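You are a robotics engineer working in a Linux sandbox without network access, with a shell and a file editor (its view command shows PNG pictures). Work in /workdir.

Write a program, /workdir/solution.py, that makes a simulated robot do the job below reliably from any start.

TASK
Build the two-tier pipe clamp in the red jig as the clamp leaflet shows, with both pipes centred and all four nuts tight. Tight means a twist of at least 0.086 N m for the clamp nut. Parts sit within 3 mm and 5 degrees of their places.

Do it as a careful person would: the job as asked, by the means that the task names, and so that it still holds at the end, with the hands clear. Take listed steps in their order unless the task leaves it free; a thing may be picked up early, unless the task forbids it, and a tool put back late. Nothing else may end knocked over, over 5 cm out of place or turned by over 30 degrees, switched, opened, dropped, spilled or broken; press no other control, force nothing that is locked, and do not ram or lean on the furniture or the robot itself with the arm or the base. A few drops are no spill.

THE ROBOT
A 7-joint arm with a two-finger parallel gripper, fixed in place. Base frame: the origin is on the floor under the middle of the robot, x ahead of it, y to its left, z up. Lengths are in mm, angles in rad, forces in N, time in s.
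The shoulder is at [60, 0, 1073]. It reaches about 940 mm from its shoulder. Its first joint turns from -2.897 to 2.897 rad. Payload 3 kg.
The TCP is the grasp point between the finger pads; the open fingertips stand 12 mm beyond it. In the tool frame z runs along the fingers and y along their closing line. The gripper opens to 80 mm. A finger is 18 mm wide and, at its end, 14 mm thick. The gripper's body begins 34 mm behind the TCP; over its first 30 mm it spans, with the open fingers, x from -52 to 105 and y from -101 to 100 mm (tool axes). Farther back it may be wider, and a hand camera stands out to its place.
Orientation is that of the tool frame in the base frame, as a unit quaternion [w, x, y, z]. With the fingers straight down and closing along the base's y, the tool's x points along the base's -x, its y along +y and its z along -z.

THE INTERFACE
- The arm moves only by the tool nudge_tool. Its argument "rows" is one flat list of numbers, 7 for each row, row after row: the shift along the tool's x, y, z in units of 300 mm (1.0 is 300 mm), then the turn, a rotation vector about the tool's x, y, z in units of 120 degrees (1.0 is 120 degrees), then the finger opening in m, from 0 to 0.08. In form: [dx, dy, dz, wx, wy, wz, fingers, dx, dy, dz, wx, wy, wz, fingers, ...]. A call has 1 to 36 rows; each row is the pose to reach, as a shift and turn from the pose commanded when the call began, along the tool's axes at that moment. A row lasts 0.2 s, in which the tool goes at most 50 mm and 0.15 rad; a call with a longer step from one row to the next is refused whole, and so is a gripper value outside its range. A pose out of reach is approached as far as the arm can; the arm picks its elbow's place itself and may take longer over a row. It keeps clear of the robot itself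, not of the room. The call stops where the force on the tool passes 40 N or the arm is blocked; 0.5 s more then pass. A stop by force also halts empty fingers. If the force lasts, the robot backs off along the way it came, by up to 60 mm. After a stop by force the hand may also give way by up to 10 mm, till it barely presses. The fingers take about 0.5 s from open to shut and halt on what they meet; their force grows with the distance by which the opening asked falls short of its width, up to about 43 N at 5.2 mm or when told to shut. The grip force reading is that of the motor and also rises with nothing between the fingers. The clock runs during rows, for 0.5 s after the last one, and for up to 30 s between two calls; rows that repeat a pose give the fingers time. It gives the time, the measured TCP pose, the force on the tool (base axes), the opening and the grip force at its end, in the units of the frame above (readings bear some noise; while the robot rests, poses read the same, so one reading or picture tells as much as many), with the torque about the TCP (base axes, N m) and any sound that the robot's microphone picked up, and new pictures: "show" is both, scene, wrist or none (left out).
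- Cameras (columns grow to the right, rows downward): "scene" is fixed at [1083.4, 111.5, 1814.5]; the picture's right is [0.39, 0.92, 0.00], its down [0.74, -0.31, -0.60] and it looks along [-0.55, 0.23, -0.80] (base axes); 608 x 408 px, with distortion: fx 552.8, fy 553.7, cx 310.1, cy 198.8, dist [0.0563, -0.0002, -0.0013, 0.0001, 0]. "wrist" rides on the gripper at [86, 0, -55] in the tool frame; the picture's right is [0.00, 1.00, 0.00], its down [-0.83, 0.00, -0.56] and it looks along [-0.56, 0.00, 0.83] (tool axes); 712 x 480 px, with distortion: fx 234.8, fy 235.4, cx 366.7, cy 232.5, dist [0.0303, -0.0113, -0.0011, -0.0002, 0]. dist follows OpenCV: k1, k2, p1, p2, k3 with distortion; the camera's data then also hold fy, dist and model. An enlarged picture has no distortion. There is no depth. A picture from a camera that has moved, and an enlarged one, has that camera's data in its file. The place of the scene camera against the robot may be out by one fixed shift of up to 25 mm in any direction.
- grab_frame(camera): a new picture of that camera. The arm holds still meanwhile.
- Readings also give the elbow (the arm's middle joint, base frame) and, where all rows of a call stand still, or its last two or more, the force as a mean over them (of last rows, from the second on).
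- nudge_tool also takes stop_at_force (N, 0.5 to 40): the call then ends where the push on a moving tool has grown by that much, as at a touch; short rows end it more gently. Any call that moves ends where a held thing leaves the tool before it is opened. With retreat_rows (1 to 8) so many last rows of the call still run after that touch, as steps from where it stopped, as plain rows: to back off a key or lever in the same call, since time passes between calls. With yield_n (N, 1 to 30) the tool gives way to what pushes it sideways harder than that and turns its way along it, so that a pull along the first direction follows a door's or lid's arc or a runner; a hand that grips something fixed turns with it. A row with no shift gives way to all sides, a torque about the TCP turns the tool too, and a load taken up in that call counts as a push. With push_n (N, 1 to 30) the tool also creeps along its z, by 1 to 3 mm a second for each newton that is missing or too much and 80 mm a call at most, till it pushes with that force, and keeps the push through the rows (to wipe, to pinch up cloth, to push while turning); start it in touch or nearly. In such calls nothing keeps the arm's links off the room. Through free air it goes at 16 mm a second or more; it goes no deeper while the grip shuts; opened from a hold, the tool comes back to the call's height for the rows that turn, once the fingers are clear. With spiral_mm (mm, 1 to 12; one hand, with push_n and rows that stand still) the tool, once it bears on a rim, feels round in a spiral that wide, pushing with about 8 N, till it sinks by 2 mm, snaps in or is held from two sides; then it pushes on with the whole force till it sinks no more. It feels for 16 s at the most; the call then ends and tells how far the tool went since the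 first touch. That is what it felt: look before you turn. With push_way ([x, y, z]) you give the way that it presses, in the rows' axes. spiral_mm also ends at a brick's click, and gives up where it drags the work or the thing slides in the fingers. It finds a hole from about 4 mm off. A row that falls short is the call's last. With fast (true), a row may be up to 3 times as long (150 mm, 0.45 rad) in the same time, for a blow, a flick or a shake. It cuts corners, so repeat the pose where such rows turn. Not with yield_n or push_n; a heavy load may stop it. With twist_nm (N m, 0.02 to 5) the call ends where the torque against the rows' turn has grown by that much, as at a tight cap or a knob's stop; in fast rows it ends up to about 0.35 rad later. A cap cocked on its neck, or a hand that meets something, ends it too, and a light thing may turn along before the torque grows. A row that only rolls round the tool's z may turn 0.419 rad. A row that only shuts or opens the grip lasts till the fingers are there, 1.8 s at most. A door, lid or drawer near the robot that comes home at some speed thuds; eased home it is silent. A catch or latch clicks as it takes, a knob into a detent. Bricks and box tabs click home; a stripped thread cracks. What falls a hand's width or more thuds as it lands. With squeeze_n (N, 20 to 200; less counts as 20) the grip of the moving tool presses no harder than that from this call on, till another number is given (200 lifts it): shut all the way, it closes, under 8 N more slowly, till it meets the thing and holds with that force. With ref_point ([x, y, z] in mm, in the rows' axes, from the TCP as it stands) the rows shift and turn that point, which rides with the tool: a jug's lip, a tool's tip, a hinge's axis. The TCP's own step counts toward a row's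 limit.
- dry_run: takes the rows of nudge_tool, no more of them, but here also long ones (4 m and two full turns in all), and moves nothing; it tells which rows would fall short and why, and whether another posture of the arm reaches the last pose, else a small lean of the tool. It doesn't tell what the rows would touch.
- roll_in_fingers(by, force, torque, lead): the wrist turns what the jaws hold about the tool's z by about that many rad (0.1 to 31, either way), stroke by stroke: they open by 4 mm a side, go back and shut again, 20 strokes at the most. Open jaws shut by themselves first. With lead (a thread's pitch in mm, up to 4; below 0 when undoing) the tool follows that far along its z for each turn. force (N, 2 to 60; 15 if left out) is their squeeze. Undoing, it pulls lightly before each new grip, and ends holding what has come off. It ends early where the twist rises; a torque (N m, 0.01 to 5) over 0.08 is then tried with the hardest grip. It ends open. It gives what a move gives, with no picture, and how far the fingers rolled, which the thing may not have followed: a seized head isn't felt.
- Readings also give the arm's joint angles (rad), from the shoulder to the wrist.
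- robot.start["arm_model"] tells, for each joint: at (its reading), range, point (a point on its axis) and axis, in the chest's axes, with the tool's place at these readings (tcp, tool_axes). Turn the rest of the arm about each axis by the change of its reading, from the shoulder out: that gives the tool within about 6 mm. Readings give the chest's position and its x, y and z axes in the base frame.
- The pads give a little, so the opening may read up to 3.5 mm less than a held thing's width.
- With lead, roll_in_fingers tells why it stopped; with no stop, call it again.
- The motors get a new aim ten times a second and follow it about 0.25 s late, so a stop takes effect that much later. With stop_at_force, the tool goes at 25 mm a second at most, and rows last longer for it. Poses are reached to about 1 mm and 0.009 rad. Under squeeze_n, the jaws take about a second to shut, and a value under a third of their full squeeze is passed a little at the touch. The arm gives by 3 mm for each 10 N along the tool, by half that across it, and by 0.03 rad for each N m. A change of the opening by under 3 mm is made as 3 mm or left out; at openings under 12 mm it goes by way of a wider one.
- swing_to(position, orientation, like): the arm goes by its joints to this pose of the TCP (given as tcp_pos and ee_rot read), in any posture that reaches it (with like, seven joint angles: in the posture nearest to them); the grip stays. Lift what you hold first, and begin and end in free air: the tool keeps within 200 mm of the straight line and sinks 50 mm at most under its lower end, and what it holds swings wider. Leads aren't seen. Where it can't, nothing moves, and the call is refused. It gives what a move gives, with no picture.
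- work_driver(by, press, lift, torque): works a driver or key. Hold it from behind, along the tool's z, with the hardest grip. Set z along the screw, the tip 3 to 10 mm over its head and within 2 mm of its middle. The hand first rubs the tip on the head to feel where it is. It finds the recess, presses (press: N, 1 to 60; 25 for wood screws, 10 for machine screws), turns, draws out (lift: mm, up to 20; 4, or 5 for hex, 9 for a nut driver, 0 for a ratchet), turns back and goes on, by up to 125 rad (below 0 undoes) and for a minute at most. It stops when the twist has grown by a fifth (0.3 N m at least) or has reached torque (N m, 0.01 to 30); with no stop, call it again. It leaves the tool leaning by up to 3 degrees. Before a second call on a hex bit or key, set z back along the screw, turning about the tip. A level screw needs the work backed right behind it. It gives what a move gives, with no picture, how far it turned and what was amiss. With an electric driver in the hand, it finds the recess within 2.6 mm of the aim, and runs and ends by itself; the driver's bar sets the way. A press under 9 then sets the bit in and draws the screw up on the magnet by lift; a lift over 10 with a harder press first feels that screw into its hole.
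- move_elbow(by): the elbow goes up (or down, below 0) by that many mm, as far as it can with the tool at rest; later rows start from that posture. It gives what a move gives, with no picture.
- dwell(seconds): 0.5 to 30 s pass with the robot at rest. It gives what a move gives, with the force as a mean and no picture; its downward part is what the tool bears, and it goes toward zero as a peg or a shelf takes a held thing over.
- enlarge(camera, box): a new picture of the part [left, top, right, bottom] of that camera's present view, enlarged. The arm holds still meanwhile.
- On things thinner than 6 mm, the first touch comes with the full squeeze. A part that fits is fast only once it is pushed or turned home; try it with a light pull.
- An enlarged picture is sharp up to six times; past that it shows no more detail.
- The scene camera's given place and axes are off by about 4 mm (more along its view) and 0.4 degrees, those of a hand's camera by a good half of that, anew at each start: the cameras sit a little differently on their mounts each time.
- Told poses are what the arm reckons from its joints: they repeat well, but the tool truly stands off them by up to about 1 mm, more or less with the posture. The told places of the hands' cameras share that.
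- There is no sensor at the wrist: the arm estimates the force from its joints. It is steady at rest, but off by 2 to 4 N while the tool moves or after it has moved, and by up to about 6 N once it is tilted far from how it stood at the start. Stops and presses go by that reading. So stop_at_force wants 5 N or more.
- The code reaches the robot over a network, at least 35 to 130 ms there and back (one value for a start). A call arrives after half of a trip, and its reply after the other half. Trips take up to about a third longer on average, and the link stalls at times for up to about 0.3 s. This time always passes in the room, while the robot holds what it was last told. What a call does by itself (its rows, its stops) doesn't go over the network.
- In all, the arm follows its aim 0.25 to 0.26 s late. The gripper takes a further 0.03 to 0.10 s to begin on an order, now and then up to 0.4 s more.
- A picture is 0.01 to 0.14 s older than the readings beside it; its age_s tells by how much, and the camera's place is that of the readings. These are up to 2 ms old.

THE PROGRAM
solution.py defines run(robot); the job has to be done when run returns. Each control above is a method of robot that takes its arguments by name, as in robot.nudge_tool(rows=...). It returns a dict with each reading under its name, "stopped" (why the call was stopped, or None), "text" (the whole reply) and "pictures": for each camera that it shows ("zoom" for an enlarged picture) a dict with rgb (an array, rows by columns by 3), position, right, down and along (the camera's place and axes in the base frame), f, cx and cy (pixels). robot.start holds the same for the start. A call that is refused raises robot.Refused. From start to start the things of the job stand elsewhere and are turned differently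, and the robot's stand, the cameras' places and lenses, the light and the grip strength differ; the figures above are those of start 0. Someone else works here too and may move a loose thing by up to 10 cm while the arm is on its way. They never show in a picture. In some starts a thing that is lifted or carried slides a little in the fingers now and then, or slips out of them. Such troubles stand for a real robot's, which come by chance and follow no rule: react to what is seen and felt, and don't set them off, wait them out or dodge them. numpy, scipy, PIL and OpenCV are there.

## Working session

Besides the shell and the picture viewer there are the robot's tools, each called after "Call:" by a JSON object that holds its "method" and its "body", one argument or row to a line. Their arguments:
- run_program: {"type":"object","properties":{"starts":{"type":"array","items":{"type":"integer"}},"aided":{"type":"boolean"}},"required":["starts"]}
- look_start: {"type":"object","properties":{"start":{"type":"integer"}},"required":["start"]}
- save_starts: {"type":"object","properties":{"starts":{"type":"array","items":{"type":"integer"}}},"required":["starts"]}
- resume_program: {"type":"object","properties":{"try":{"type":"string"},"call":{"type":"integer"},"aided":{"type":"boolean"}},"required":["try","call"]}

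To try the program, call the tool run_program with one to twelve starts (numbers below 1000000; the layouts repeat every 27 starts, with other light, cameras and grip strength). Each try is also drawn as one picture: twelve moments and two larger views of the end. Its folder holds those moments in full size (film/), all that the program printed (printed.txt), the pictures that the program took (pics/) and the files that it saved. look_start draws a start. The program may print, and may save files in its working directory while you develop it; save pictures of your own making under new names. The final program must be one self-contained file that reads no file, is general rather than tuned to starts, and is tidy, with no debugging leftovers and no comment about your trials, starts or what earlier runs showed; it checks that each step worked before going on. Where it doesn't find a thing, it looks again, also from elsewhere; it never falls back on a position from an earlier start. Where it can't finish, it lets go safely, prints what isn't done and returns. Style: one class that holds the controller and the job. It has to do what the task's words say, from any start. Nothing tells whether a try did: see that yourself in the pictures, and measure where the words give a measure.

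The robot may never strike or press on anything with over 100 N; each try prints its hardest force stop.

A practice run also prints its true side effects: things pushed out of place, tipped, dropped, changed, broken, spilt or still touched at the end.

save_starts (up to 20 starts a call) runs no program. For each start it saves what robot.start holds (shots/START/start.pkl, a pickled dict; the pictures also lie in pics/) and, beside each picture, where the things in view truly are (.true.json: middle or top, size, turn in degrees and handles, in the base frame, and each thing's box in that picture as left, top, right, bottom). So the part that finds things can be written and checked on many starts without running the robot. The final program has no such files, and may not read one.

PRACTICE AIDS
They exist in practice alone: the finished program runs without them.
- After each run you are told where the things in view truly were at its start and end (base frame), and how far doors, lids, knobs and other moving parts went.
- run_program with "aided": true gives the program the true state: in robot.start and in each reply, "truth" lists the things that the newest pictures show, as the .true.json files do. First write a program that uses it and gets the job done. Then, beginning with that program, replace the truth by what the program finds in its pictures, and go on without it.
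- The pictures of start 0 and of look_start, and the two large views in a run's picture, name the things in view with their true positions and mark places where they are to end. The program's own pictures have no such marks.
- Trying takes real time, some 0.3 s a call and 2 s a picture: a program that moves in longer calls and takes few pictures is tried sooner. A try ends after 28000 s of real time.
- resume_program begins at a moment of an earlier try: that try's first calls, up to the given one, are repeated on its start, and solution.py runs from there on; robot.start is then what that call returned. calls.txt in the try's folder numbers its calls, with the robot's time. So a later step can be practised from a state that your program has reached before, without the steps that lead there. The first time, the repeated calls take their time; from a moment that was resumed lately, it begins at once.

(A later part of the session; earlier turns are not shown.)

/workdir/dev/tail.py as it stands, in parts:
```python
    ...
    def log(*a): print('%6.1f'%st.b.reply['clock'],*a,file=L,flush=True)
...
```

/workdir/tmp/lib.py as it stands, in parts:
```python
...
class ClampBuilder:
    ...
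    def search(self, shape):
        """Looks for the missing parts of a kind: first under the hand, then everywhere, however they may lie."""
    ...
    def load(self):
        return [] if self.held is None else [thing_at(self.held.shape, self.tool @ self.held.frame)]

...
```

```bash
cd /workdir && grep -n "INJECT" runs/030_start150/log.txt; n=$(grep -n "INJECT jam" runs/030_start150/log.txt | head -1 | cut -d: -f1); sed -n "$((n-6)),$((n+90))p" runs/030_start150/log.txt | cut -c1-260
```

```text
344: 489.2 INJECT tilt
424: 873.4 INJECT lost0
503:1172.9 INJECT jam
1161.5   rise 0.6
1161.5    call roll_in_fingers {'by': 15.707963267948966, 'lead': np.float64(1.5), 'torque': 0.18} -> the twist at the wrist rose to the torque asked for t 1171.4 tcp [253.3, 578.6, 868.9] F [-1.9, 1.1, -1.0] T [-0.07, -0.19, 0.11] gap 26.6 q7 -1.148
1161.5    TEXT ['fingers rolled: 0.035']
1171.4   expected 4.6 0.035
1171.4   v206 best_fit nut m0.73 d [1.  0.8 0.5] a1.4 at [253.2 578.8 858.5] y-120.8 t0.4
1172.9   rise 0.5
1172.9 INJECT jam
1172.9    call roll_in_fingers {'by': -15.707963267948966, 'lead': np.float64(-1.5), 'torque': 0.36} ->  t 1243.2 tcp [251.9, 577.9, 873.4] F [0.9, 1.2, -1.1] T [-0.22, 0.14, 0.12] gap 27.4 q7 -1.061
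1172.9    TEXT ['fingers rolled: -15.708']
1243.2    call roll_in_fingers {'by': -15.707963267948966, 'lead': np.float64(-1.5), 'torque': 0.36} -> it has come off its thread and is still held t 1300.5 tcp [252.9, 576.9, 882.8] F [-0.9, 2.7, -1.9] T [-0.34, -0.06, -0.04] gap 16.3 q7 -3.431
1243.2    TEXT ['fingers rolled: -15.184']
1300.5 SETBACK RuntimeError('the nut did not run down its stud')
1301.4    DRY would fall short: row 4, 5, 6, 7, 8, 9, 10, 11, 12, 13, 14, 15, 16, 17, 18, 19, 20, 21, 22, 23, 24 (row 4: joint 7 at its end (1 is at the shoulder); short by 2.0 mm and 0.157 rad; another posture of 
1301.4    DRY would fall short: row 2, 3, 4, 5, 6, 7, 8, 9, 10, 11, 12 (row 2: joint 7 at its end (1 is at the shoulder); short by 1.0 mm and 0.157 rad; another posture of the arm reaches the last pose)
1301.4    DRY would fall short: row 3, 4, 5, 6, 7, 8, 9, 10, 11, 12, 13 (row 3: joint 7 at its end (1 is at the shoulder); short by 0.0 mm and 0.297 rad; another posture of the arm reaches the last pose)
1301.4    DRY would fall short: row 4, 5, 6, 7, 8, 9, 10, 11, 12, 13, 14 (row 4: joint 7 at its end (1 is at the shoulder); short by 1.0 mm and 0.314 rad; another posture of the arm reaches the last pose)
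1301.4    DRY would fall short: row 4, 5, 6, 7, 8, 9, 10, 11, 12, 13, 14, 15, 16, 17, 18, 19, 20, 21, 22, 23, 24 (row 4: joint 7 at its end (1 is at the shoulder); short by 2.0 mm and 0.157 rad; another posture of 
1301.4    DRY would fall short: row 2, 3, 4, 5, 6, 7, 8, 9, 10, 11, 12 (row 2: joint 7 at its end (1 is at the shoulder); short by 1.0 mm and 0.157 rad; another posture of the arm reaches the last pose)
1301.4    DRY would fall short: row 3, 4, 5, 6, 7, 8, 9, 10, 11, 12, 13 (row 3: joint 7 at its end (1 is at the shoulder); short by 0.0 mm and 0.297 rad; another posture of the arm reaches the last pose)
1301.4    DRY would fall short: row 4, 5, 6, 7, 8, 9, 10, 11, 12, 13, 14 (row 4: joint 7 at its end (1 is at the shoulder); short by 1.0 mm and 0.314 rad; another posture of the arm reaches the last pose)
1301.4    DRY would fall short: row 4, 5, 6, 7, 8, 9, 10, 11, 12, 13, 14, 15, 16, 17, 18, 19, 20, 21, 22, 23, 24 (row 4: joint 2, 7 at its end (1 is at the shoulder); short by 2.0 mm and 0.157 rad; another posture 
1301.4    DRY would fall short: row 4, 5, 6, 7, 8, 9, 10, 11, 12, 13, 14, 15, 16, 17, 18, 19, 20, 21, 22, 23, 24 (row 4: joint 2, 7 at its end (1 is at the shoulder); short by 2.0 mm and 0.157 rad; another posture 
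1301.4    DRY would fall short: row 5, 6, 7, 8, 9, 10, 11, 12, 13, 14, 15, 16, 17, 18, 19, 20, 21, 22, 23, 24, 25 (row 5: joint 2, 7 at its end (1 is at the shoulder); short by 2.0 mm and 0.157 rad; another posture
1301.4    DRY would fall short: row 6, 7, 8, 9, 10, 11, 12, 13, 14, 15, 16, 17, 18, 19, 20, 21, 22, 23, 24, 25, 26 (row 6: joint 7 at its end (1 is at the shoulder); short by 0.0 mm and 0.157 rad; another posture o
1301.4    DRY would fall short: row 4, 5, 6, 7, 8, 9, 10, 11, 12, 13, 14, 15, 16, 17, 18, 19, 20, 21, 22, 23, 24 (row 4: joint 2, 7 at its end (1 is at the shoulder); short by 2.0 mm and 0.157 rad; another posture 
1301.4    DRY would fall short: row 4, 5, 6, 7, 8, 9, 10, 11, 12, 13, 14, 15, 16, 17, 18, 19, 20, 21, 22, 23, 24 (row 4: joint 2, 7 at its end (1 is at the shoulder); short by 2.0 mm and 0.157 rad; another posture 
1301.4    DRY would fall short: row 5, 6, 7, 8, 9, 10, 11, 12, 13, 14, 15, 16, 17, 18, 19, 20, 21, 22, 23, 24, 25 (row 5: joint 2, 7 at its end (1 is at the shoulder); short by 2.0 mm and 0.157 rad; another posture
1301.4    DRY would fall short: row 6, 7, 8, 9, 10, 11, 12, 13, 14, 15, 16, 17, 18, 19, 20, 21, 22, 23, 24, 25, 26 (row 6: joint 7 at its end (1 is at the shoulder); short by 0.0 mm and 0.157 rad; another posture o
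1301.4    DRY would fall short: row 4, 5, 6, 7, 8, 9, 10, 11, 12, 13, 14, 15, 16, 17, 18, 19, 20, 21 (row 4: joint 7 at its end (1 is at the shoulder); short by 0.0 mm and 0.157 rad; another posture of the arm reac
1301.4    DRY would fall short: row 4, 5, 6, 7, 8, 9, 10, 11, 12, 13, 14, 15, 16, 17, 18, 19, 20, 21, 22 (row 4: joint 7 at its end (1 is at the shoulder); short by 0.0 mm and 0.157 rad; another posture of the arm 
1301.4    DRY would fall short: row 5, 6, 7, 8, 9, 10, 11, 12, 13, 14, 15, 16, 17, 18, 19, 20, 21, 22 (row 5: joint 7 at its end (1 is at the shoulder); short by 0.0 mm and 0.157 rad; another posture of the arm rea
1301.4    DRY would fall short: row 6, 7, 8, 9, 10, 11, 12, 13, 14, 15, 16, 17, 18, 19, 20, 21, 22, 23, 24, 25 (row 6: joint 2, 7 at its end (1 is at the shoulder); short by 2.0 mm and 0.157 rad; another posture of
1301.4    DRY would fall short: row 4, 5, 6, 7, 8, 9, 10, 11, 12, 13, 14, 15, 16, 17, 18, 19, 20, 21 (row 4: joint 7 at its end (1 is at the shoulder); short by 0.0 mm and 0.157 rad; another posture of the arm reac
1301.4    DRY would fall short: row 4, 5, 6, 7, 8, 9, 10, 11, 12, 13, 14, 15, 16, 17, 18, 19, 20, 21, 22 (row 4: joint 7 at its end (1 is at the shoulder); short by 0.0 mm and 0.157 rad; another posture of the arm 
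1301.4    DRY would fall short: row 5, 6, 7, 8, 9, 10, 11, 12, 13, 14, 15, 16, 17, 18, 19, 20, 21, 22 (row 5: joint 7 at its end (1 is at the shoulder); short by 0.0 mm and 0.157 rad; another posture of the arm rea
1301.4    DRY would fall short: row 6, 7, 8, 9, 10, 11, 12, 13, 14, 15, 16, 17, 18, 19, 20, 21, 22, 23, 24, 25 (row 6: joint 2, 7 at its end (1 is at the shoulder); short by 2.0 mm and 0.157 rad; another posture of
1301.4  set down [-182.    56.     9.5] y90.0 t0.0 cpu 0.0
1301.4    DRY would fall short: row 4, 5, 6, 7, 8, 9, 10, 11, 12, 13, 14, 15 (row 4: joint 7 at its end (1 is at the shoulder); short by 6.0 mm and 0.035 rad; another posture of the arm reaches the last pose)
1301.4    DRY would fall short: row 4, 5, 6, 7, 8, 9, 10, 11, 12, 13, 14, 15, 16, 17, 18 (row 4: joint 7 at its end (1 is at the shoulder); short by 1.0 mm and 0.105 rad; another posture of the arm reaches the last
1301.4    DRY would fall short: row 8, 9, 10, 11, 12, 13, 14, 15, 16, 17, 18 (row 8: joint 7 at its end (1 is at the shoulder); short by 0.0 mm and 0.105 rad; another posture of the arm reaches the last pose)
1301.4    DRY would fall short: row 6, 7, 8, 9, 10, 11, 12, 13, 14, 15, 16, 17, 18, 19, 20, 21 (row 6: joint 7 at its end (1 is at the shoulder); short by 0.0 mm and 0.105 rad; another posture of the arm reaches th
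1301.4  set down [-182.    56.     9.5] y120.0 t0.0 cpu 0.0
1301.4    DRY would fall short: row 4, 5, 6, 7, 8, 9, 10, 11, 12, 13, 14, 15, 16, 17, 18, 19 (row 4: joint 7 at its end (1 is at the shoulder); short by 5.0 mm and 0.07 rad; another posture of the arm reaches the l
1301.4    DRY would fall short: row 4, 5, 6, 7, 8, 9, 10, 11, 12, 13, 14, 15, 16, 17, 18, 19, 20, 21 (row 4: joint 7 at its end (1 is at the shoulder); short by 0.0 mm and 0.157 rad; another posture of the arm reac
1301.4    DRY would fall short: row 8, 9, 10, 11, 12, 13, 14, 15, 16, 17, 18, 19, 20, 21 (row 8: joint 2, 7 at its end (1 is at the shoulder); short by 2.0 mm and 0.157 rad; another posture of the arm reaches the l
1301.4    DRY would fall short: row 6, 7, 8, 9, 10, 11, 12, 13, 14, 15, 16, 17, 18, 19, 20, 21, 22, 23, 24 (row 6: joint 7 at its end (1 is at the shoulder); short by 0.0 mm and 0.157 rad; another posture of the ar
1301.4  set down [-182.    56.     9.5] y180.0 t0.0 cpu 0.0
1301.4    DRY would fall short: row 4, 5, 6, 7, 8, 9, 10, 11, 12, 13, 14, 15, 16, 17, 18, 19, 20, 21, 22, 23, 24, 25, 26 (row 4: joint 2, 7 at its end (1 is at the shoulder); short by 4.0 mm and 0.105 rad; another 
1301.4    DRY would fall short: row 4, 5, 6, 7, 8, 9, 10, 11, 12, 13, 14, 15, 16, 17, 18, 19, 20, 21, 22, 23, 24, 25, 26, 27, 28 (row 4: joint 7 at its end (1 is at the shoulder); short by 0.0 mm and 0.157 rad; ano
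1301.4    DRY would fall short: row 8, 9, 10, 11, 12, 13, 14, 15, 16, 17, 18, 19, 20, 21, 22, 23, 24, 25, 26, 27, 28 (row 8: joint 7 at its end (1 is at the shoulder); short by 1.0 mm and 0.157 rad; another posture
1301.4    DRY would fall short: row 6, 7, 8, 9, 10, 11, 12, 13, 14, 15, 16, 17, 18, 19, 20, 21, 22, 23, 24, 25, 26, 27, 28, 29, 30, 31 (row 6: joint 7 at its end (1 is at the shoulder); short by 0.0 mm and 0.175 ra
1301.4  set down [-182.    56.     9.5] y150.0 t0.0 cpu 0.0
1301.4    DRY would fall short: row 4, 5, 6, 7, 8, 9, 10, 11, 12, 13, 14, 15, 16, 17, 18, 19, 20, 21, 22 (row 4: joint 2, 7 at its end (1 is at the shoulder); short by 5.0 mm and 0.105 rad; another posture of the a
1301.4    DRY would fall short: row 4, 5, 6, 7, 8, 9, 10, 11, 12, 13, 14, 15, 16, 17, 18, 19, 20, 21, 22, 23, 24, 25 (row 4: joint 7 at its end (1 is at the shoulder); short by 0.0 mm and 0.14 rad; another posture 
1301.4    DRY would fall short: row 8, 9, 10, 11, 12, 13, 14, 15, 16, 17, 18, 19, 20, 21, 22, 23, 24, 25 (row 8: joint 7 at its end (1 is at the shoulder); short by 0.0 mm and 0.14 rad; another posture of the arm r
1301.4    DRY would fall short: row 6, 7, 8, 9, 10, 11, 12, 13, 14, 15, 16, 17, 18, 19, 20, 21, 22, 23, 24, 25, 26, 27, 28 (row 6: joint 7 at its end (1 is at the shoulder); short by 0.0 mm and 0.14 rad; another po
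1301.4  set down [-182.    56.     9.5] y-150.0 t0.0 cpu 0.0
1301.4    DRY would fall short: row 4, 5, 6, 7, 8, 9, 10, 11, 12, 13, 14, 15, 16, 17, 18, 19, 20, 21, 22, 23, 24, 25, 26, 27, 28, 29, 30 (row 4: joint 2, 7 at its end (1 is at the shoulder); short by 3.0 mm and 0.1
1301.4    DRY would fall short: row 4, 5, 6, 7, 8, 9, 10, 11, 12, 13, 14, 15, 16, 17, 18, 19, 20, 21, 22, 23, 24, 25, 26, 27, 28, 29, 30, 31, 32 (row 4: joint 2, 7 at its end (1 is at the shoulder); short by 2.0 mm
1301.4    DRY would fall short: row 8, 9, 10, 11, 12, 13, 14, 15, 16, 17, 18, 19, 20, 21, 22, 23, 24, 25, 26, 27, 28, 29, 30, 31, 32 (row 8: joint 7 at its end (1 is at the shoulder); short by 0.0 mm and 0.157 rad;
1301.4    DRY would fall short: row 6, 7, 8, 9, 10, 11, 12, 13, 14, 15, 16, 17, 18, 19, 20, 21, 22, 23, 24, 25, 26, 27, 28, 29, 30, 31, 32, 33, 34, 35 (row 6: joint 7 at its end (1 is at the shoulder); short by 1.0
1301.4  set down [-182.    56.     9.5] y-60.0 t0.0 cpu 0.0
1301.4    DRY would fall short: row 2, 3, 4, 5, 6, 7, 8, 9, 10, 11, 12 (row 2: joint 7 at its end (1 is at the shoulder); short by 4.0 mm and 0.14 rad; another posture of the arm reaches the last pose)
1301.4    DRY would fall short: row 3, 4, 5, 6, 7, 8, 9, 10, 11, 12, 13 (row 3: joint 2, 7 at its end (1 is at the shoulder); short by 2.0 mm and 0.297 rad; another posture of the arm reaches the last pose)
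1301.4    DRY would fall short: row 5, 6, 7, 8, 9, 10, 11, 12, 13, 14, 15 (row 5: joint 2, 7 at its end (1 is at the shoulder); short by 2.0 mm and 0.297 rad; another posture of the arm reaches the last pose)
1301.4    DRY would fall short: row 3, 4, 5, 6, 7, 8, 9, 10, 11, 12, 13 (row 3: joint 7 at its end (1 is at the shoulder); short by 1.0 mm and 0.157 rad; another posture of the arm reaches the last pose)
1301.4  set down [-182.    56.     9.5] y-30.0 t0.0 cpu 0.0
1301.4    DRY would fall short: row 2, 3, 4, 5, 6, 7, 8, 9, 10, 11, 12 (row 2: joint 7 at its end (1 is at the shoulder); short by 3.0 mm and 0.14 rad; another posture of the arm reaches the last pose)
1301.4    DRY would fall short: row 2, 3, 4, 5, 6, 7, 8, 9, 10, 11, 12 (row 2: joint 7 at its end (1 is at the shoulder); short by 2.0 mm and 0.157 rad; another posture of the arm reaches the last pose)
1301.4    DRY would fall short: row 4, 5, 6, 7, 8, 9, 10, 11, 12, 13, 14 (row 4: joint 7 at its end (1 is at the shoulder); short by 0.0 mm and 0.157 rad; another posture of the arm reaches the last pose)
1301.4    DRY would fall short: row 4, 5, 6, 7, 8, 9, 10, 11, 12, 13, 14 (row 4: joint 7 at its end (1 is at the shoulder); short by 0.0 mm and 0.314 rad; another posture of the arm reaches the last pose)
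1301.4  set down [-182.    56.     9.5] y-0.0 t0.0 cpu 0.0
1301.4    DRY would fall short: row 3, 4, 5, 6, 7, 8, 9, 10, 11, 12, 13 (row 3: joint 7 at its end (1 is at the shoulder); short by 7.0 mm and 0.279 rad; another posture of the arm reaches the last pose)
1301.4    DRY would fall short: row 2, 3, 4, 5, 6, 7, 8, 9, 10, 11, 12 (row 2: joint 7 at its end (1 is at the shoulder); short by 0.0 mm and 0.157 rad; another posture of the arm reaches the last pose)
1301.4    DRY would fall short: row 4, 5, 6, 7, 8, 9, 10, 11, 12, 13, 14 (row 4: joint 2, 7 at its end (1 is at the shoulder); short by 2.0 mm and 0.157 rad; another posture of the arm reaches the last pose)
1301.4    DRY would fall short: row 4, 5, 6, 7, 8, 9, 10, 11, 12, 13, 14 (row 4: joint 7 at its end (1 is at the shoulder); short by 0.0 mm and 0.297 rad; another posture of the arm reaches the last pose)
1301.4  set down [-154.   112.     9.5] y150.0 t0.0 cpu 0.1
1301.4    DRY would fall short: row 4, 5, 6, 7, 8, 9, 10, 11, 12, 13, 14, 15, 16, 17, 18, 19, 20, 21, 22, 23 (row 4: joint 7 at its end (1 is at the shoulder); short by 7.0 mm and 0.105 rad; another posture of the 
1301.4    DRY would fall short: row 4, 5, 6, 7, 8, 9, 10, 11, 12, 13, 14, 15, 16, 17, 18, 19, 20, 21, 22, 23, 24, 25 (row 4: joint 7 at its end (1 is at the shoulder); short by 0.0 mm and 0.157 rad; another posture
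1301.4    DRY would fall short: row 7, 8, 9, 10, 11, 12, 13, 14, 15, 16, 17, 18, 19, 20, 21, 22, 23, 24, 25 (row 7: joint 7 at its end (1 is at the shoulder); short by 0.0 mm and 0.105 rad; another posture of the a
1301.4    DRY would fall short: row 6, 7, 8, 9, 10, 11, 12, 13, 14, 15, 16, 17, 18, 19, 20, 21, 22, 23, 24, 25, 26, 27, 28 (row 6: joint 7 at its end (1 is at the shoulder); short by 1.0 mm and 0.157 rad; another p
1301.4  set down [-154.   112.     9.5] y180.0 t0.0 cpu 0.1
1301.4    DRY would fall short: row 4, 5, 6, 7, 8, 9, 10, 11, 12, 13, 14, 15, 16, 17, 18, 19, 20, 21, 22, 23, 24, 25, 26 (row 4: joint 7 at its end (1 is at the shoulder); short by 6.0 mm and 0.122 rad; another pos
1301.4    DRY would fall short: row 4, 5, 6, 7, 8, 9, 10, 11, 12, 13, 14, 15, 16, 17, 18, 19, 20, 21, 22, 23, 24, 25, 26, 27, 28, 29 (row 4: joint 7 at its end (1 is at the shoulder); short by 0.0 mm and 0.14 rad; 
1301.4    DRY would fall short: row 7, 8, 9, 10, 11, 12, 13, 14, 15, 16, 17, 18, 19, 20, 21, 22, 23, 24, 25, 26, 27, 28, 29 (row 7: joint 7 at its end (1 is at the shoulder); short by 0.0 mm and 0.105 rad; another 
1301.4    DRY would fall short: row 6, 7, 8, 9, 10, 11, 12, 13, 14, 15, 16, 17, 18, 19, 20, 21, 22, 23, 24, 25, 26, 27, 28, 29, 30, 31, 32 (row 6: joint 7 at its end (1 is at the shoulder); short by 0.0 mm and 0.14
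1301.4 SETBACK RuntimeError('the arm reaches no place to lay the nut down')
1312.9    DRY would fall short: row 4, 5, 6, 7, 8, 9, 10, 11, 12, 13, 14 (row 4: joint 7 at its end (1 is at the shoulder); short by 1.0 mm and 0.14 rad; another posture of the arm reaches the last pose)
1312.9    DRY would fall short: row 4, 5, 6, 7, 8, 9, 10, 11, 12, 13, 14, 15 (row 4: joint 7 at its end (1 is at the shoulder); short by 0.0 mm and 0.14 rad; another posture of the arm reaches the last pose)
1312.9    DRY would fall short: row 5, 6, 7, 8, 9, 10, 11, 12, 13, 14, 15 (row 5: joint 7 at its end (1 is at the shoulder); short by 0.0 mm and 0.14 rad; another posture of the arm reaches the last pose)
1312.9    DRY would fall short: row 6, 7, 8, 9, 10, 11, 12, 13, 14, 15, 16, 17, 18 (row 6: joint 7 at its end (1 is at the shoulder); short by 0.0 mm and 0.14 rad; another posture of the arm reaches the last pose)
1312.9    DRY would fall short: row 4, 5, 6, 7, 8, 9, 10, 11, 12, 13, 14 (row 4: joint 7 at its end (1 is at the shoulder); short by 1.0 mm and 0.14 rad; another posture of the arm reaches the last pose)
1312.9    DRY would fall short: row 4, 5, 6, 7, 8, 9, 10, 11, 12, 13, 14, 15 (row 4: joint 7 at its end (1 is at the shoulder); short by 0.0 mm and 0.14 rad; another posture of the arm reaches the last pose)
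1312.9    DRY would fall short: row 5, 6, 7, 8, 9, 10, 11, 12, 13, 14, 15 (row 5: joint 7 at its end (1 is at the shoulder); short by 0.0 mm and 0.14 rad; another posture of the arm reaches the last pose)
1312.9    DRY would fall short: row 6, 7, 8, 9, 10, 11, 12, 13, 14, 15, 16, 17, 18 (row 6: joint 7 at its end (1 is at the shoulder); short by 0.0 mm and 0.14 rad; another posture of the arm reaches the last pose)
1312.9    DRY would fall short: row 4, 5, 6, 7 (row 4: joint 2, 7 at its end (1 is at the shoulder); short by 2.0 mm and 0.07 rad; another posture of the arm reaches the last pose)
1312.9    DRY would fall short: row 4, 5, 6, 7, 8 (row 4: joint 2, 7 at its end (1 is at the shoulder); short by 2.0 mm and 0.07 rad; another posture of the arm reaches the last pose)
```

```bash
cd /workdir && cat dev/m_nuts.py; cat dev/mk.sh; ls dev
```

```text
MAXSET,MAXREAL=30,16000
def MODE(b,log):
    rng=np.random.default_rng(int(b.wide.rgb.sum())); todo=set(); told=[]; G=globals()
    approach,follow,look_at,roll=b.approach,b.follow_nut,b.look_at,b.roll
    def once(k):
        if k in todo: todo.remove(k); log('INJECT',k); told.append('%d%s'%(len(b.built),k)); return True
    def approach2(part,step):
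        g=approach(part,step)
        if g.width==17 and g.tool[2,2]<-.9995 and once('tilt'): g=varied(g,np.array([rng.uniform(-1,1),0,0,rng.choice([-1.2,1.2]),0]))
        return g
    def follow2(step,expected):
        log('  expected %.1f'%expected,b.reply.get('fingers rolled'))
        if once('lost0') or (expected<1.5 and once('lost1')): raise RuntimeError('pretend lost')
        if 'blind' in todo:
            def blank(*a):
                v=look_at(*a); v.tone=0*v.tone; return v
            b.look_at=blank
        if expected<1.5 and once('high'): b.move(shifted(b.aim,7*Z)); b.move(b.aim@pose((2,5,0))); b.set_fingers(0.)
        try: r=follow(step,expected)
        finally: b.look_at=look_at
        log('  rise %.1f'%r)
        if 'jam' in todo: return r+4
        return r
    def roll2(a,t):
        if a<0: once('jam')
        return roll(a,t)
    b.approach,b.follow_nut,b.roll=approach2,follow2,roll2
    do=b.do_step; plan=['tilt']+list(rng.permutation(['lost0','lost1','blind','high','jam']))
    def do2(s):
        todo.clear()
        if s.shape is NUT:
            todo.add(plan[len(b.built)-15])
            if 'blind' in todo: told.append('%dblind'%len(b.built))
        do(s)
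    b.do_step=do2
    try: b.build()
    finally: print(told)
#!/bin/bash
# mk.sh final | dev [modefile]
cd /workdir; cat src/*.py > solution.py
if [ "$1" != final ]; then cat dev/tail.py $2 >> solution.py; fi
python3 -c "import solution" && wc -l solution.py
base.py
collect.py
common.py
contact.py
det1.py
det2.py
det3.py
draw.py
ed.py
evs.py
exp.py
exp1.py
exp2.py
exp2h.py
exp3.py
exp4.py
fake.py
fingercal.py
fitgeo.py
flip.py
geo.py
lg.sh
m_dry.py
m_faults.py
m_faults2.py
m_first.py
m_lastpipe.py
m_nuts.py
m_recheck.py
m_survey.py
margins.py
mk.sh
mont.py
nuts.py
plans.py
refit.py
show.py
showv.py
t1.py
t2.py
t3.py
t4.py
t5.py
t6.py
t7.py
t8.py
tail.py
tmp6.py
truthrel.py
vs.py
why.py
```

```bash
cd /workdir && cat dev/tail.py; grep -v "DRY\|set down" runs/030_start150/log.txt | sed -n '330,560p' | cut -c1-230 | grep -n "call\|INJECT\|SETBACK\|STEP" | tail -70
```

```text
# ---- development wrapper (never part of the final program)
import pickle as _pk, time as _tm, traceback as _tb
def tilt_of(f): return np.arccos(np.clip(f[2,2],-1,1))
def _overlay(view,items):
    im=np.ascontiguousarray(np.clip(255*(view.rgb/255.)**0.7,0,255).astype(np.uint8))
    for shape,frame in items:
        for p in visible_edges(view,shape,frame)[1]: cv2.circle(im,(int(p[0]*16),int(p[1]*16)),18,(0,255,255),-1,cv2.LINE_AA,4)
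    return im
def run(robot):
    np.set_printoptions(precision=1,suppress=True,linewidth=200)
    L=open('log.txt','w'); B=ClampBuilder; G=globals(); st=Record(n=0,depth=0,b=None,setbacks=[])
    def log(*a): print('%6.1f'%st.b.reply['clock'],*a,file=L,flush=True)
    def P(f,ref=None):
        f=f if ref is None else inverse(ref)@f
        return '%s y%.1f t%.1f'%(f[:3,3],np.degrees(np.arctan2(f[1,0],f[0,0])),np.degrees(tilt_of(f)))
    class R:
        start=robot.start; Refused=robot.Refused
        def __getattr__(s,k):
            def f(**a):
                if _tm.time()-t0>MAXREAL: raise KeyboardInterrupt
                r=getattr(robot,k)(**a); o={x:y for x,y in a.items() if x!='rows'}
                if k=='dry_run' and 'short' in r['text']: log('   DRY',r['text'][:200])
                if k=='dwell': log('   before dwell',st.b.reply['tcp_pos'])
                if k not in('enlarge','grab_frame','dry_run') and (r['stopped'] or set(o)-{'stop_at_force'}):
                    log('   call',k,o,'->',(r['stopped'] or '')[:70],'t',r['clock'],'tcp',r['tcp_pos'],'F',r['wrist_force'],'T',r['ft_torque'],'gap',r['finger_gap'],'q7',r['joint angles'][6])
                if k=='roll_in_fingers': log('   TEXT',[l for l in r['text'].split('\n') if 'roll' in l])
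                if 'sound' in r.get('text','') or 'heard' in r.get('text',''): log('   SOUND',[l for l in r['text'].split('\n') if 'sound' in l or 'heard' in l])
                return r
            return f
    def wrapfit(name):
        f=G[name]
        def g(view,shape,guess,*a,**k):
            if name=='best_fit': guess=list(guess)
            st.depth+=1
            try: r=f(view,shape,guess,*a,**k)
            finally: st.depth-=1
            if not st.depth and hasattr(view,'n') and not getattr(view,'area',0):
                g0=guess[0] if name=='best_fit' else guess; nm=getattr(shape,'name','fingers')
                log('  v%d'%view.n,name,nm,'m%.2f'%r[1],'d',r[0][:3,3]-g0[:3,3],'a%.1f'%np.degrees(apart(r[0],g0)[1]),'at',P(r[0]))
                cv2.imwrite('v%03d.jpg'%view.n,_overlay(view,[(shape,r[0])])[:,:,::-1],[1,80])
                _pk.dump(dict(png=cv2.imencode('.jpg',view.rgb,[1,97,cv2.IMWRITE_JPEG_SAMPLING_FACTOR,cv2.IMWRITE_JPEG_SAMPLING_FACTOR_444])[1],camera=view.camera,focal=view.focal,centre=view.centre,shape=nm,guess=g0,result=r,
                    screens=[(getattr(t.shape,'name',None) or (t.shape.half[1]-29)*2,t.frame) for t in view.screens]),open('v%03d.pkl'%view.n,'wb'))
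            return r
        G[name]=g
    for n in('fit','best_fit','settle'): wrapfit(n)
    def after(name,fn=None):
        f=getattr(B,name)
        def g(s,*a,**k):
            t=_tm.process_time()
            try: r=f(s,*a,**k)
            except Exception as e:
                if name=='try_step': log('SETBACK',repr(e)); st.setbacks.append('%d:%s'%(len(s.built),'staged' if 'as it was held' in str(e) else 'slip' if 'left the tool' in str(e) else 'gone' if 'no longer' in str(e) and 'jig' not in str(e) else str(e)[:60]))
                if name=='try_step' and len(st.setbacks)>=MAXSET: raise KeyboardInterrupt
                raise
            if fn: fn(s,r,_tm.process_time()-t,*a)
            return r
        setattr(B,name,g)
    def looked(s,v,t,*a): st.n+=1; v.n=st.n
    def area(s,v,t,p): v.area=1; log(' area v%d'%v.n,local(s.board.frame,p)); cv2.imwrite('v%03d.jpg'%v.n,v.rgb[:,:,::-1])
    def surveyed(s,r,t):
        log('SURVEY cpu %.1f'%t,{k.name:s.missing(k) for k in KINDS if s.missing(k)},'jig',P(s.jig.frame),'board',P(s.board.frame))
        for x in s.loose: log('   ',x.shape.name,P(x.frame,s.board.frame),'m%.2f'%x.match)
        _pk.dump(dict(loose=[(x.shape.name,x.frame,x.match) for x in s.loose],jig=s.jig.frame,board=s.board.frame,clutter=s.clutter.astype(np.float16),correction=s.correction),open('survey.pkl','wb'))
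    after('look',looked); after('picture_of_area',area); after('survey',surveyed); after('try_step')
    after('plan_grasp',lambda s,g,t,p,step: log(' grasp',p.shape.name,P(p.frame,s.board.frame),'grip',P(inverse(g.tool)@p.frame),'w',g.width,'awk %.1f strain %.1f lean %.2f cost %.1f wt %.1f cpu %.1f'%(awkwardness(p.shape,g),s.strain(g.tool),np.arccos(min(1,-g.tool[2,2])),g.cost,s.wrist_turn(g.tool),t)))
    after('plan_setting_down',lambda s,g,t,step: log(' set down',P(g@s.held.frame,s.board.frame),'cpu %.1f'%t))
    after('take',lambda s,r,t,*a: log(' taken gap',s.reply['finger_gap'],'q',np.array(s.reply['joint angles'])))
    after('feel_way',lambda s,r,t,*a: log('  felt short %.1f'%r,'F',s.reply['wrist_force']))
    after('lower',lambda s,r,t,step,plan: log(' lowered',P(s.tool@s.held.frame,s.clamp@step.frame),'fall',plan.fall,'F',s.reply['wrist_force']))
    after('seating',lambda s,r,t,step: log(' seating',r))
    after('do_step',lambda s,r,t,step: log('DONE',len(s.built),step.shape.name,'cpu %.1f real %d'%(t,_tm.time()-t0)))
    t0=_tm.time(); st.b=b=B(R())
    try: MODE(b,log)
    except KeyboardInterrupt: log('ABORTED'); print('aborted')
    except Exception: log(_tb.format_exc()); print(_tb.format_exc()[-200:])
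    print('built',len(b.built),'real',int(_tm.time()-t0),st.setbacks)
MAXSET,MAXREAL=9,9000
def MODE(b,log): b.build()
15: 489.2 INJECT tilt
24: 503.6    call roll_in_fingers {'by': 15.707963267948966, 'lead': np.float64(1.5), 'torque': 0.18} ->  t 553.4 tcp [351.9, 584.5, 874.0] F [-0.7, 1.3, 0.3] T [-0.11, 0.1, 0.02] gap 26.2 q7 1.545
29: 554.7    call roll_in_fingers {'by': 15.707963267948966, 'lead': np.float64(1.5), 'torque': 0.18} -> the twist at the wrist rose to the torque asked for t 615.4 tcp [352.0, 583.7, 870.8] F [-0.2, 1.1, -0.9] T [-0.14, 0.02, 0.1] g
34: 616.8    call roll_in_fingers {'by': 15.707963267948966, 'lead': np.float64(1.5), 'torque': 0.18} -> the twist at the wrist rose to the torque asked for t 627.4 tcp [352.4, 584.5, 869.5] F [0.2, 0.6, -0.7] T [-0.16, 0.04, 0.02] g
47: 647.1 SETBACK RuntimeError('the nut could not be fitted as it was held')
59: 668.9    call nudge_tool {'stop_at_force': 6.0} -> stopped in row 2: the force on the tool changed by as much as was aske t 670.2 tcp [254.7, 533.2, 876.0] F [0.9, 1.8, 0.2] T [-0.22, 0.17, 0.11] gap 16.3 q7 -2.239
62: 670.2    call roll_in_fingers {'by': 15.707963267948966, 'lead': np.float64(1.5), 'torque': 0.18} ->  t 719.0 tcp [255.0, 532.9, 873.0] F [-0.2, 1.5, -0.7] T [-0.12, -0.02, 0.04] gap 26.2 q7 0.691
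67: 722.5    call roll_in_fingers {'by': 15.707963267948966, 'lead': np.float64(1.5), 'torque': 0.18} -> the twist at the wrist rose to the torque asked for t 784.1 tcp [254.7, 533.8, 869.0] F [-1.7, 1.2, -0.5] T [-0.09, -0.06, 0.07]
72: 787.4    call roll_in_fingers {'by': 15.707963267948966, 'lead': np.float64(1.5), 'torque': 0.18} -> the twist at the wrist rose to the torque asked for t 797.4 tcp [254.7, 534.0, 869.1] F [-0.6, 1.2, 0.4] T [-0.09, -0.02, 0.0] g
88: 822.9    call nudge_tool {'stop_at_force': 6.0} -> stopped in row 2: the force on the tool changed by as much as was aske t 824.2 tcp [353.4, 539.5, 875.9] F [-1.8, 1.8, -0.6] T [-0.11, -0.1, 0.04] gap 16.3 q7 -1.438
91: 824.2    call roll_in_fingers {'by': 15.707963267948966, 'lead': np.float64(1.5), 'torque': 0.18} ->  t 873.4 tcp [355.2, 539.2, 873.2] F [0.0, 1.3, -0.5] T [-0.14, 0.12, 0.12] gap 26.2 q7 1.513
94: 873.4 INJECT lost0
95: 873.4 SETBACK RuntimeError('pretend lost')
107: 898.0    call roll_in_fingers {'by': 15.707963267948966, 'lead': np.float64(1.5), 'torque': 0.18} -> the twist at the wrist rose to the torque asked for t 951.8 tcp [355.1, 539.2, 870.0] F [-0.5, 1.0, -1.1] T [-0.1, -0.02, 0.02] 
112: 953.1    call roll_in_fingers {'by': 15.707963267948966, 'lead': np.float64(1.5), 'torque': 0.18} -> the twist at the wrist rose to the torque asked for t 963.4 tcp [355.5, 539.3, 869.2] F [-0.6, 1.5, 0.7] T [-0.17, -0.07, 0.16] 
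125: 992.0 SETBACK RuntimeError('the nut could not be fitted as it was held')
137:1016.9 SETBACK RuntimeError('the nut could not be fitted as it was held')
148:1035.0    call nudge_tool {'stop_at_force': 6.0} -> stopped in row 2: the force on the tool changed by as much as was aske t 1036.3 tcp [251.2, 577.4, 875.7] F [1.5, 1.7, -0.8] T [-0.18, 0.18, 0.1] gap 16.3 q7 -2.147
151:1036.3    call roll_in_fingers {'by': 15.707963267948966, 'lead': np.float64(1.5), 'torque': 0.18} ->  t 1084.9 tcp [251.5, 577.9, 872.5] F [0.6, 1.9, -0.1] T [-0.24, 0.17, 0.07] gap 27.4 q7 0.709
156:1086.2    call roll_in_fingers {'by': 15.707963267948966, 'lead': np.float64(1.5), 'torque': 0.18} -> the twist at the wrist rose to the torque asked for t 1148.5 tcp [252.5, 578.0, 869.1] F [0.6, 1.2, -0.6] T [-0.11, 0.04, 0.15] 
161:1149.9    call roll_in_fingers {'by': 15.707963267948966, 'lead': np.float64(1.5), 'torque': 0.18} -> the twist at the wrist rose to the torque asked for t 1160.2 tcp [252.3, 579.0, 869.4] F [0.1, 0.0, 0.2] T [0.01, -0.01, 0.15] g
166:1161.5    call roll_in_fingers {'by': 15.707963267948966, 'lead': np.float64(1.5), 'torque': 0.18} -> the twist at the wrist rose to the torque asked for t 1171.4 tcp [253.3, 578.6, 868.9] F [-1.9, 1.1, -1.0] T [-0.07, -0.19, 0.11
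171:1172.9 INJECT jam
172:1172.9    call roll_in_fingers {'by': -15.707963267948966, 'lead': np.float64(-1.5), 'torque': 0.36} ->  t 1243.2 tcp [251.9, 577.9, 873.4] F [0.9, 1.2, -1.1] T [-0.22, 0.14, 0.12] gap 27.4 q7 -1.061
174:1243.2    call roll_in_fingers {'by': -15.707963267948966, 'lead': np.float64(-1.5), 'torque': 0.36} -> it has come off its thread and is still held t 1300.5 tcp [252.9, 576.9, 882.8] F [-0.9, 2.7, -1.9] T [-0.34, -0.06, -0.04] ga
176:1300.5 SETBACK RuntimeError('the nut did not run down its stud')
177:1301.4 SETBACK RuntimeError('the arm reaches no place to lay the nut down')
178:1312.9 SETBACK RuntimeError('the arm reaches no place to lay the nut down')
179:1323.5 SETBACK RuntimeError('the arm reaches no place to lay the nut down')
180:1333.8 SETBACK RuntimeError('the arm reaches no place to lay the nut down')
181:1345.8 SETBACK RuntimeError('the arm reaches no place to lay the nut down')
182:1358.4 SETBACK RuntimeError('the arm reaches no place to lay the nut down')
183:1374.1 SETBACK RuntimeError('the arm reaches no place to lay the nut down')
184:1392.4 SETBACK RuntimeError('the arm reaches no place to lay the nut down')
185:1423.6    call nudge_tool {'stop_at_force': 6.0} -> stopped in row 3: the force on the tool changed by as much as was aske t 1425.2 tcp [143.0, 440.4, 764.3] F [0.4, 1.7, -0.9] T [-0.04, 0.04, 0.06] gap 16.3 q7 -3.519
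187:1426.2 SETBACK RuntimeError('the nut could not be fitted as it was held')
```

```bash
cd /workdir && ls runs/030_start150 | head -20; ls runs/030_start150/film; tail -5 runs/030_start150/calls.txt | cut -c1-200; grep -n "roll_in" runs/030_start150/calls.txt | tail -4 | cut -c1-200
```

```text
calls.txt
film
film.png
log.txt
pics
printed.txt
solution.py
survey.pkl
v001.jpg
v001.pkl
v002.jpg
v002.pkl
v003.jpg
v004.jpg
v004.pkl
v005.jpg
v005.pkl
v006.jpg
v006.pkl
v007.jpg
00_0s.png
01_35s.png
02_72s.png
03_123s.png
04_172s.png
05_248s.png
06_344s.png
07_474s.png
08_719s.png
09_1002s.png
10_1243s.png
11_1428s.png
1086 1421.4 s dry_run
1087 1423.6 s nudge_tool
1088 1425.2 s nudge_tool
1089 1426.2 s nudge_tool
1090 1427.8 s nudge_tool
692:692 1160.2 s roll_in_fingers
695:695 1171.4 s roll_in_fingers
698:698 1243.2 s roll_in_fingers
699:699 1300.5 s roll_in_fingers
```

```bash
cd /workdir && cat > tmp/t20.py <<'EOF'
import re,glob,numpy as np
d=[];ends=[]
for f in sorted(glob.glob('runs/0[23]*/log.txt')):
    wt=None
    for l in open(f):
        m=re.search(r' wt (-?[\d.]+)',l)
        if m: wt=float(m.group(1)); nm=l.split()[2]
        m=re.search(r'taken gap .* q \[(.*)\]',l)
        if m and wt is not None:
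            q=np.array(m.group(1).split(),float); d.append((wt-(-q[6]-np.pi/4),wt,f,nm,q))
        m=re.search(r"roll_in_fingers \{'by': (-?[\d.]+).* q7 (-?[\d.]+)",l)
        if m: ends.append((float(m.group(1)),-float(m.group(2))-np.pi/4,'torque asked' in l))
e=np.array([x[0] for x in d]); print(len(e),np.percentile(np.abs(e),[50,90,99,100]))
for x in sorted(d,key=lambda x:-abs(x[0]))[:12]: print('%.2f'%x[0],x[1:])
print([('%.2f'%x[0],x[4].tolist()) for x in d if '030_start150' in x[2]][-4:])
a=np.array(ends)
for s in (1,-1):
  for t in (0,1):
    b=a[(np.sign(a[:,0])==s)&(a[:,2]==t),1]
    if len(b): print(s,t,len(b),np.percentile(b,[0,1,10,50,90,99,100]).round(2))
EOF
python3 tmp/t20.py; python3 -c "
import pickle,glob
s=pickle.load(open(sorted(glob.glob('/workdir/shots/*/start.pkl'))[0],'rb')); print(s['arm_model']['range'], s['arm_model'].keys())"; ls runs/030_start150/pics | tail -4; cat runs/030_start150/printed.txt | tail -5
```

```text
1160 [0.11460184 0.48539816 0.98539816 2.18539816]
2.19 (1.9, 'runs/024_start109/log.txt', 'black', array([ 1.3,  0.3, -0.8,  2.3, -2.2,  0.2, -0.5]))
1.29 (1.2, 'runs/024_start101/log.txt', 'green', array([ 1.6,  0.2, -0.4,  2.4, -1.3,  0.8, -0.7]))
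1.19 (1.6, 'runs/021_start95/log.txt', 'nut', array([ 0.6,  0.4,  0. ,  2.1, -1.3,  0.5, -1.2]))
1.19 (1.1, 'runs/024_start101/log.txt', 'green', array([ 1.6,  0.1, -0.2,  2.5, -1.1,  0.9, -0.7]))
1.19 (1.6, 'runs/030_start149/log.txt', 'nut', array([ 0.5,  0.4,  0.1,  2.1, -1.4,  0.5, -1.2]))
1.19 (1.2, 'runs/024_start108/log.txt', 'green', array([ 1.4,  0.1,  0.1,  2.4, -1.2,  0.9, -0.8]))
1.09 (1.8, 'runs/023_start84/log.txt', 'green', array([ 1.9,  0.7, -0.2,  1.6, -1.2,  0.6, -1.5]))
1.09 (1.3, 'runs/024_start110/log.txt', 'black', array([-0.9, -0.3,  2.4,  2.3, -1.1,  0.5, -1. ]))
1.09 (1.9, 'runs/024_start94/log.txt', 'black', array([ 1.5,  0.9, -0.4,  1.4, -1. ,  0.2, -1.6]))
0.99 (0.8, 'runs/024_start109/log.txt', 'black', array([ 1.1,  0.2, -0.2,  2.4, -1. ,  1.2, -0.6]))
0.99 (0.9, 'runs/024_start109/log.txt', 'black', array([ 1.1,  0.1, -0.2,  2.5, -1. ,  1. , -0.7]))
0.99 (1.1, 'runs/024_start110/log.txt', 'black', array([ 0.9,  0.5,  0.5,  2. , -1.2,  1. , -0.9]))
[('0.09', [0.6, 0.8, 0.1, 1.4, -0.0, 1.0, -0.9]), ('0.09', [0.8, 1.0, 0.0, 1.0, -0.1, 0.8, 0.3]), ('-0.01', [0.7, 0.7, 0.1, 1.5, -0.1, 1.0, 0.2]), ('0.39', [0.8, 0.6, 0.8, 2.0, -0.5, 0.8, -1.9])]
1 0 165 [-2.57 -2.55 -2.49 -1.9  -1.5   0.36  0.71]
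1 1 335 [-2.7  -1.61 -0.62 -0.23  0.35  0.5   1.72]
-1 0 21 [0.28 0.44 1.95 2.39 2.58 2.64 2.65]
[[-2.86234, 2.86234], [-1.72788, 1.72788], [-2.86234, 2.86234], [0.10472, 3.03687], [-2.86234, 2.86234], [-0.57596, 3.12414], [-3.64774, 2.07694]] dict_keys(['at', 'range', 'point', 'axis', 'slides', 'tcp', 'tool_axes'])
747_zoom.json
747_zoom.png
750_zoom.json
750_zoom.png
Going for the nut again: the arm reaches no place to lay the nut down.
Going for the nut again: the arm reaches no place to lay the nut down.
Stopped: the nut could not be fitted as it was held. Parts not fitted: nut.
['15tilt', '16blind', '17lost0', '18jam']
built 18 real 5442 ['2:gone', '16:staged', '17:pretend lost', '18:staged', '18:staged', '18:the nut did not run down its stud', '18:the arm reaches no place to lay the nut down', '18:the arm reaches no place to lay the nut down', '18:the arm reaches no place to lay the nut down', '18:the arm reaches no place to lay the nut down', '18:the arm reaches no place to lay the nut down', '18:the arm reaches no place to lay the nut down', '18:the arm reaches no place to lay the nut down', '18:the arm reaches no place to lay the nut down', '18:staged']
```

View /workdir/runs/030_start150/film.png

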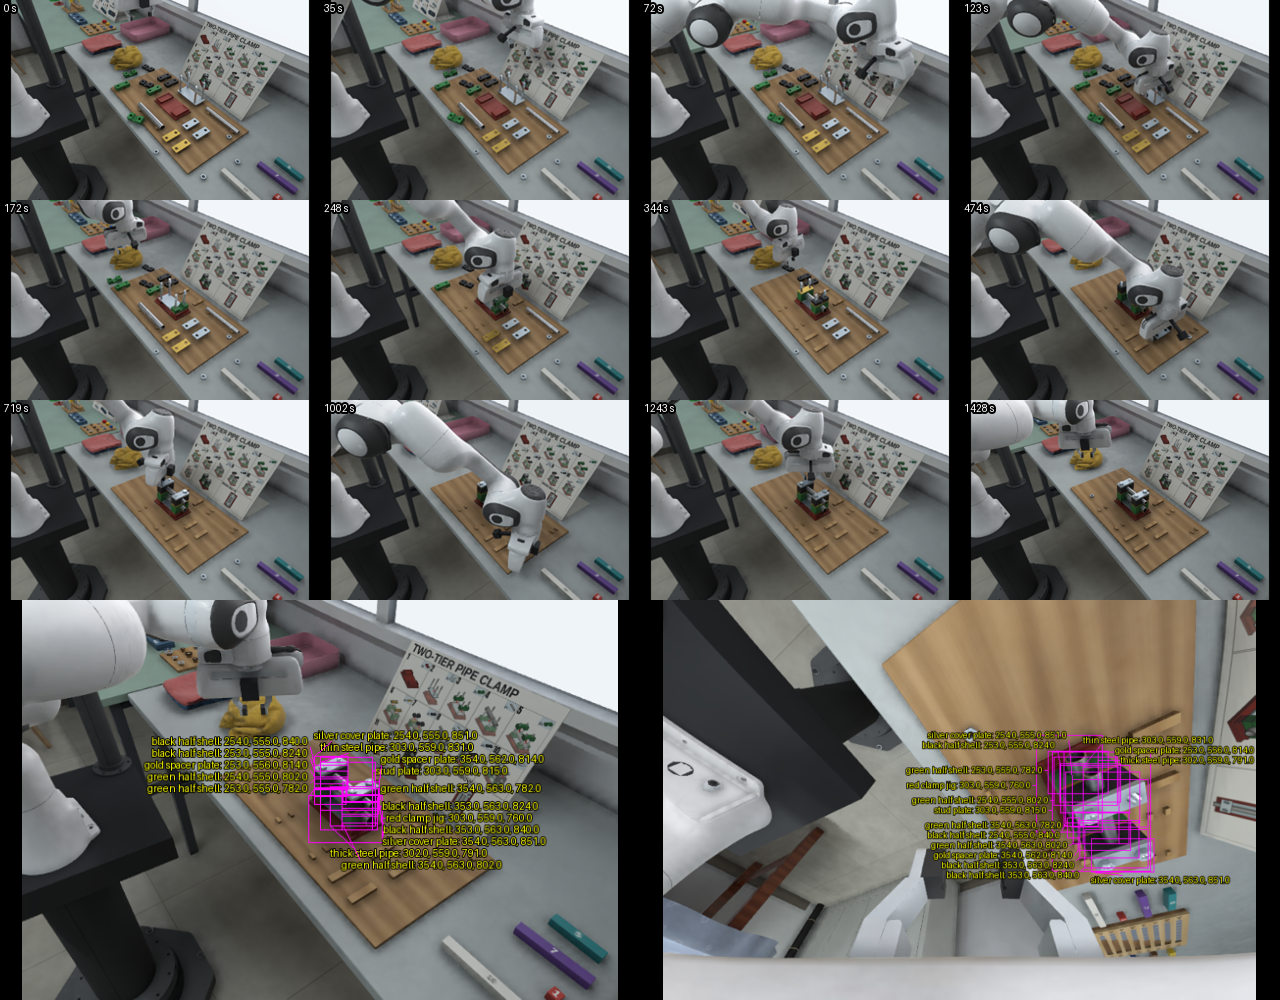

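```bash
cd /workdir && ls runs/030_start150/pics | grep json | tail -6; python3 - <<'EOF'
import json,numpy as np,glob
for f in sorted(glob.glob('/workdir/runs/030_start150/pics/*.json'))[-5:]:
    j=json.load(open(f)); c=j.get('camera',j) if isinstance(j.get('camera',None),dict) else j
    print(f[-14:],{k:c[k] for k in c if k in('position','right','along')})
EOF
grep -n "best_fit\|fit " runs/030_start150/log.txt | tail -5 | cut -c1-200
```

```text
731_zoom.json
732_zoom.json
740_zoom.json
744_zoom.json
747_zoom.json
750_zoom.json
/732_zoom.json {'position': [322.2, 624.8, 949.4], 'right': [0.5556, -0.8315, 0.0051], 'along': [-0.4623, -0.314, -0.8293]}
/740_zoom.json {'position': [180.8, 532.0, 927.0], 'right': [-0.5468, 0.8373, -0.0092], 'along': [0.47, 0.2978, -0.8309]}
/744_zoom.json {'position': [325.8, 536.0, 922.8], 'right': [-0.4897, -0.8716, -0.0201], 'along': [-0.4811, 0.2894, -0.8275]}
/747_zoom.json {'position': [324.7, 535.1, 923.1], 'right': [-0.5202, -0.8541, -0.0029], 'along': [-0.4789, 0.2945, -0.827]}
/750_zoom.json {'position': [324.7, 533.3, 922.6], 'right': [-0.5337, -0.8457, -0.0025], 'along': [-0.474, 0.3017, -0.8273]}
479:1030.6   v202 best_fit stud plate m0.58 d [ 0.  0. -0.] a0.0 at [303.6 558.7 814. ] y3.7 t0.0
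486:1084.9   v203 best_fit nut m0.80 d [-0.6 -0.5  4.1] a0.4 at [251.6 577.4 862.1] y123.5 t0.4
491:1148.5   v204 best_fit nut m0.74 d [0.9 0.5 0.5] a0.6 at [253.1 578.4 858.5] y-119.8 t0.4
496:1160.2   v205 best_fit nut m0.79 d [1.  1.1 0.6] a1.2 at [253.2 579.  858.6] y-120.2 t0.4
501:1171.4   v206 best_fit nut m0.73 d [1.  0.8 0.5] a1.4 at [253.2 578.8 858.5] y-120.8 t0.4
```

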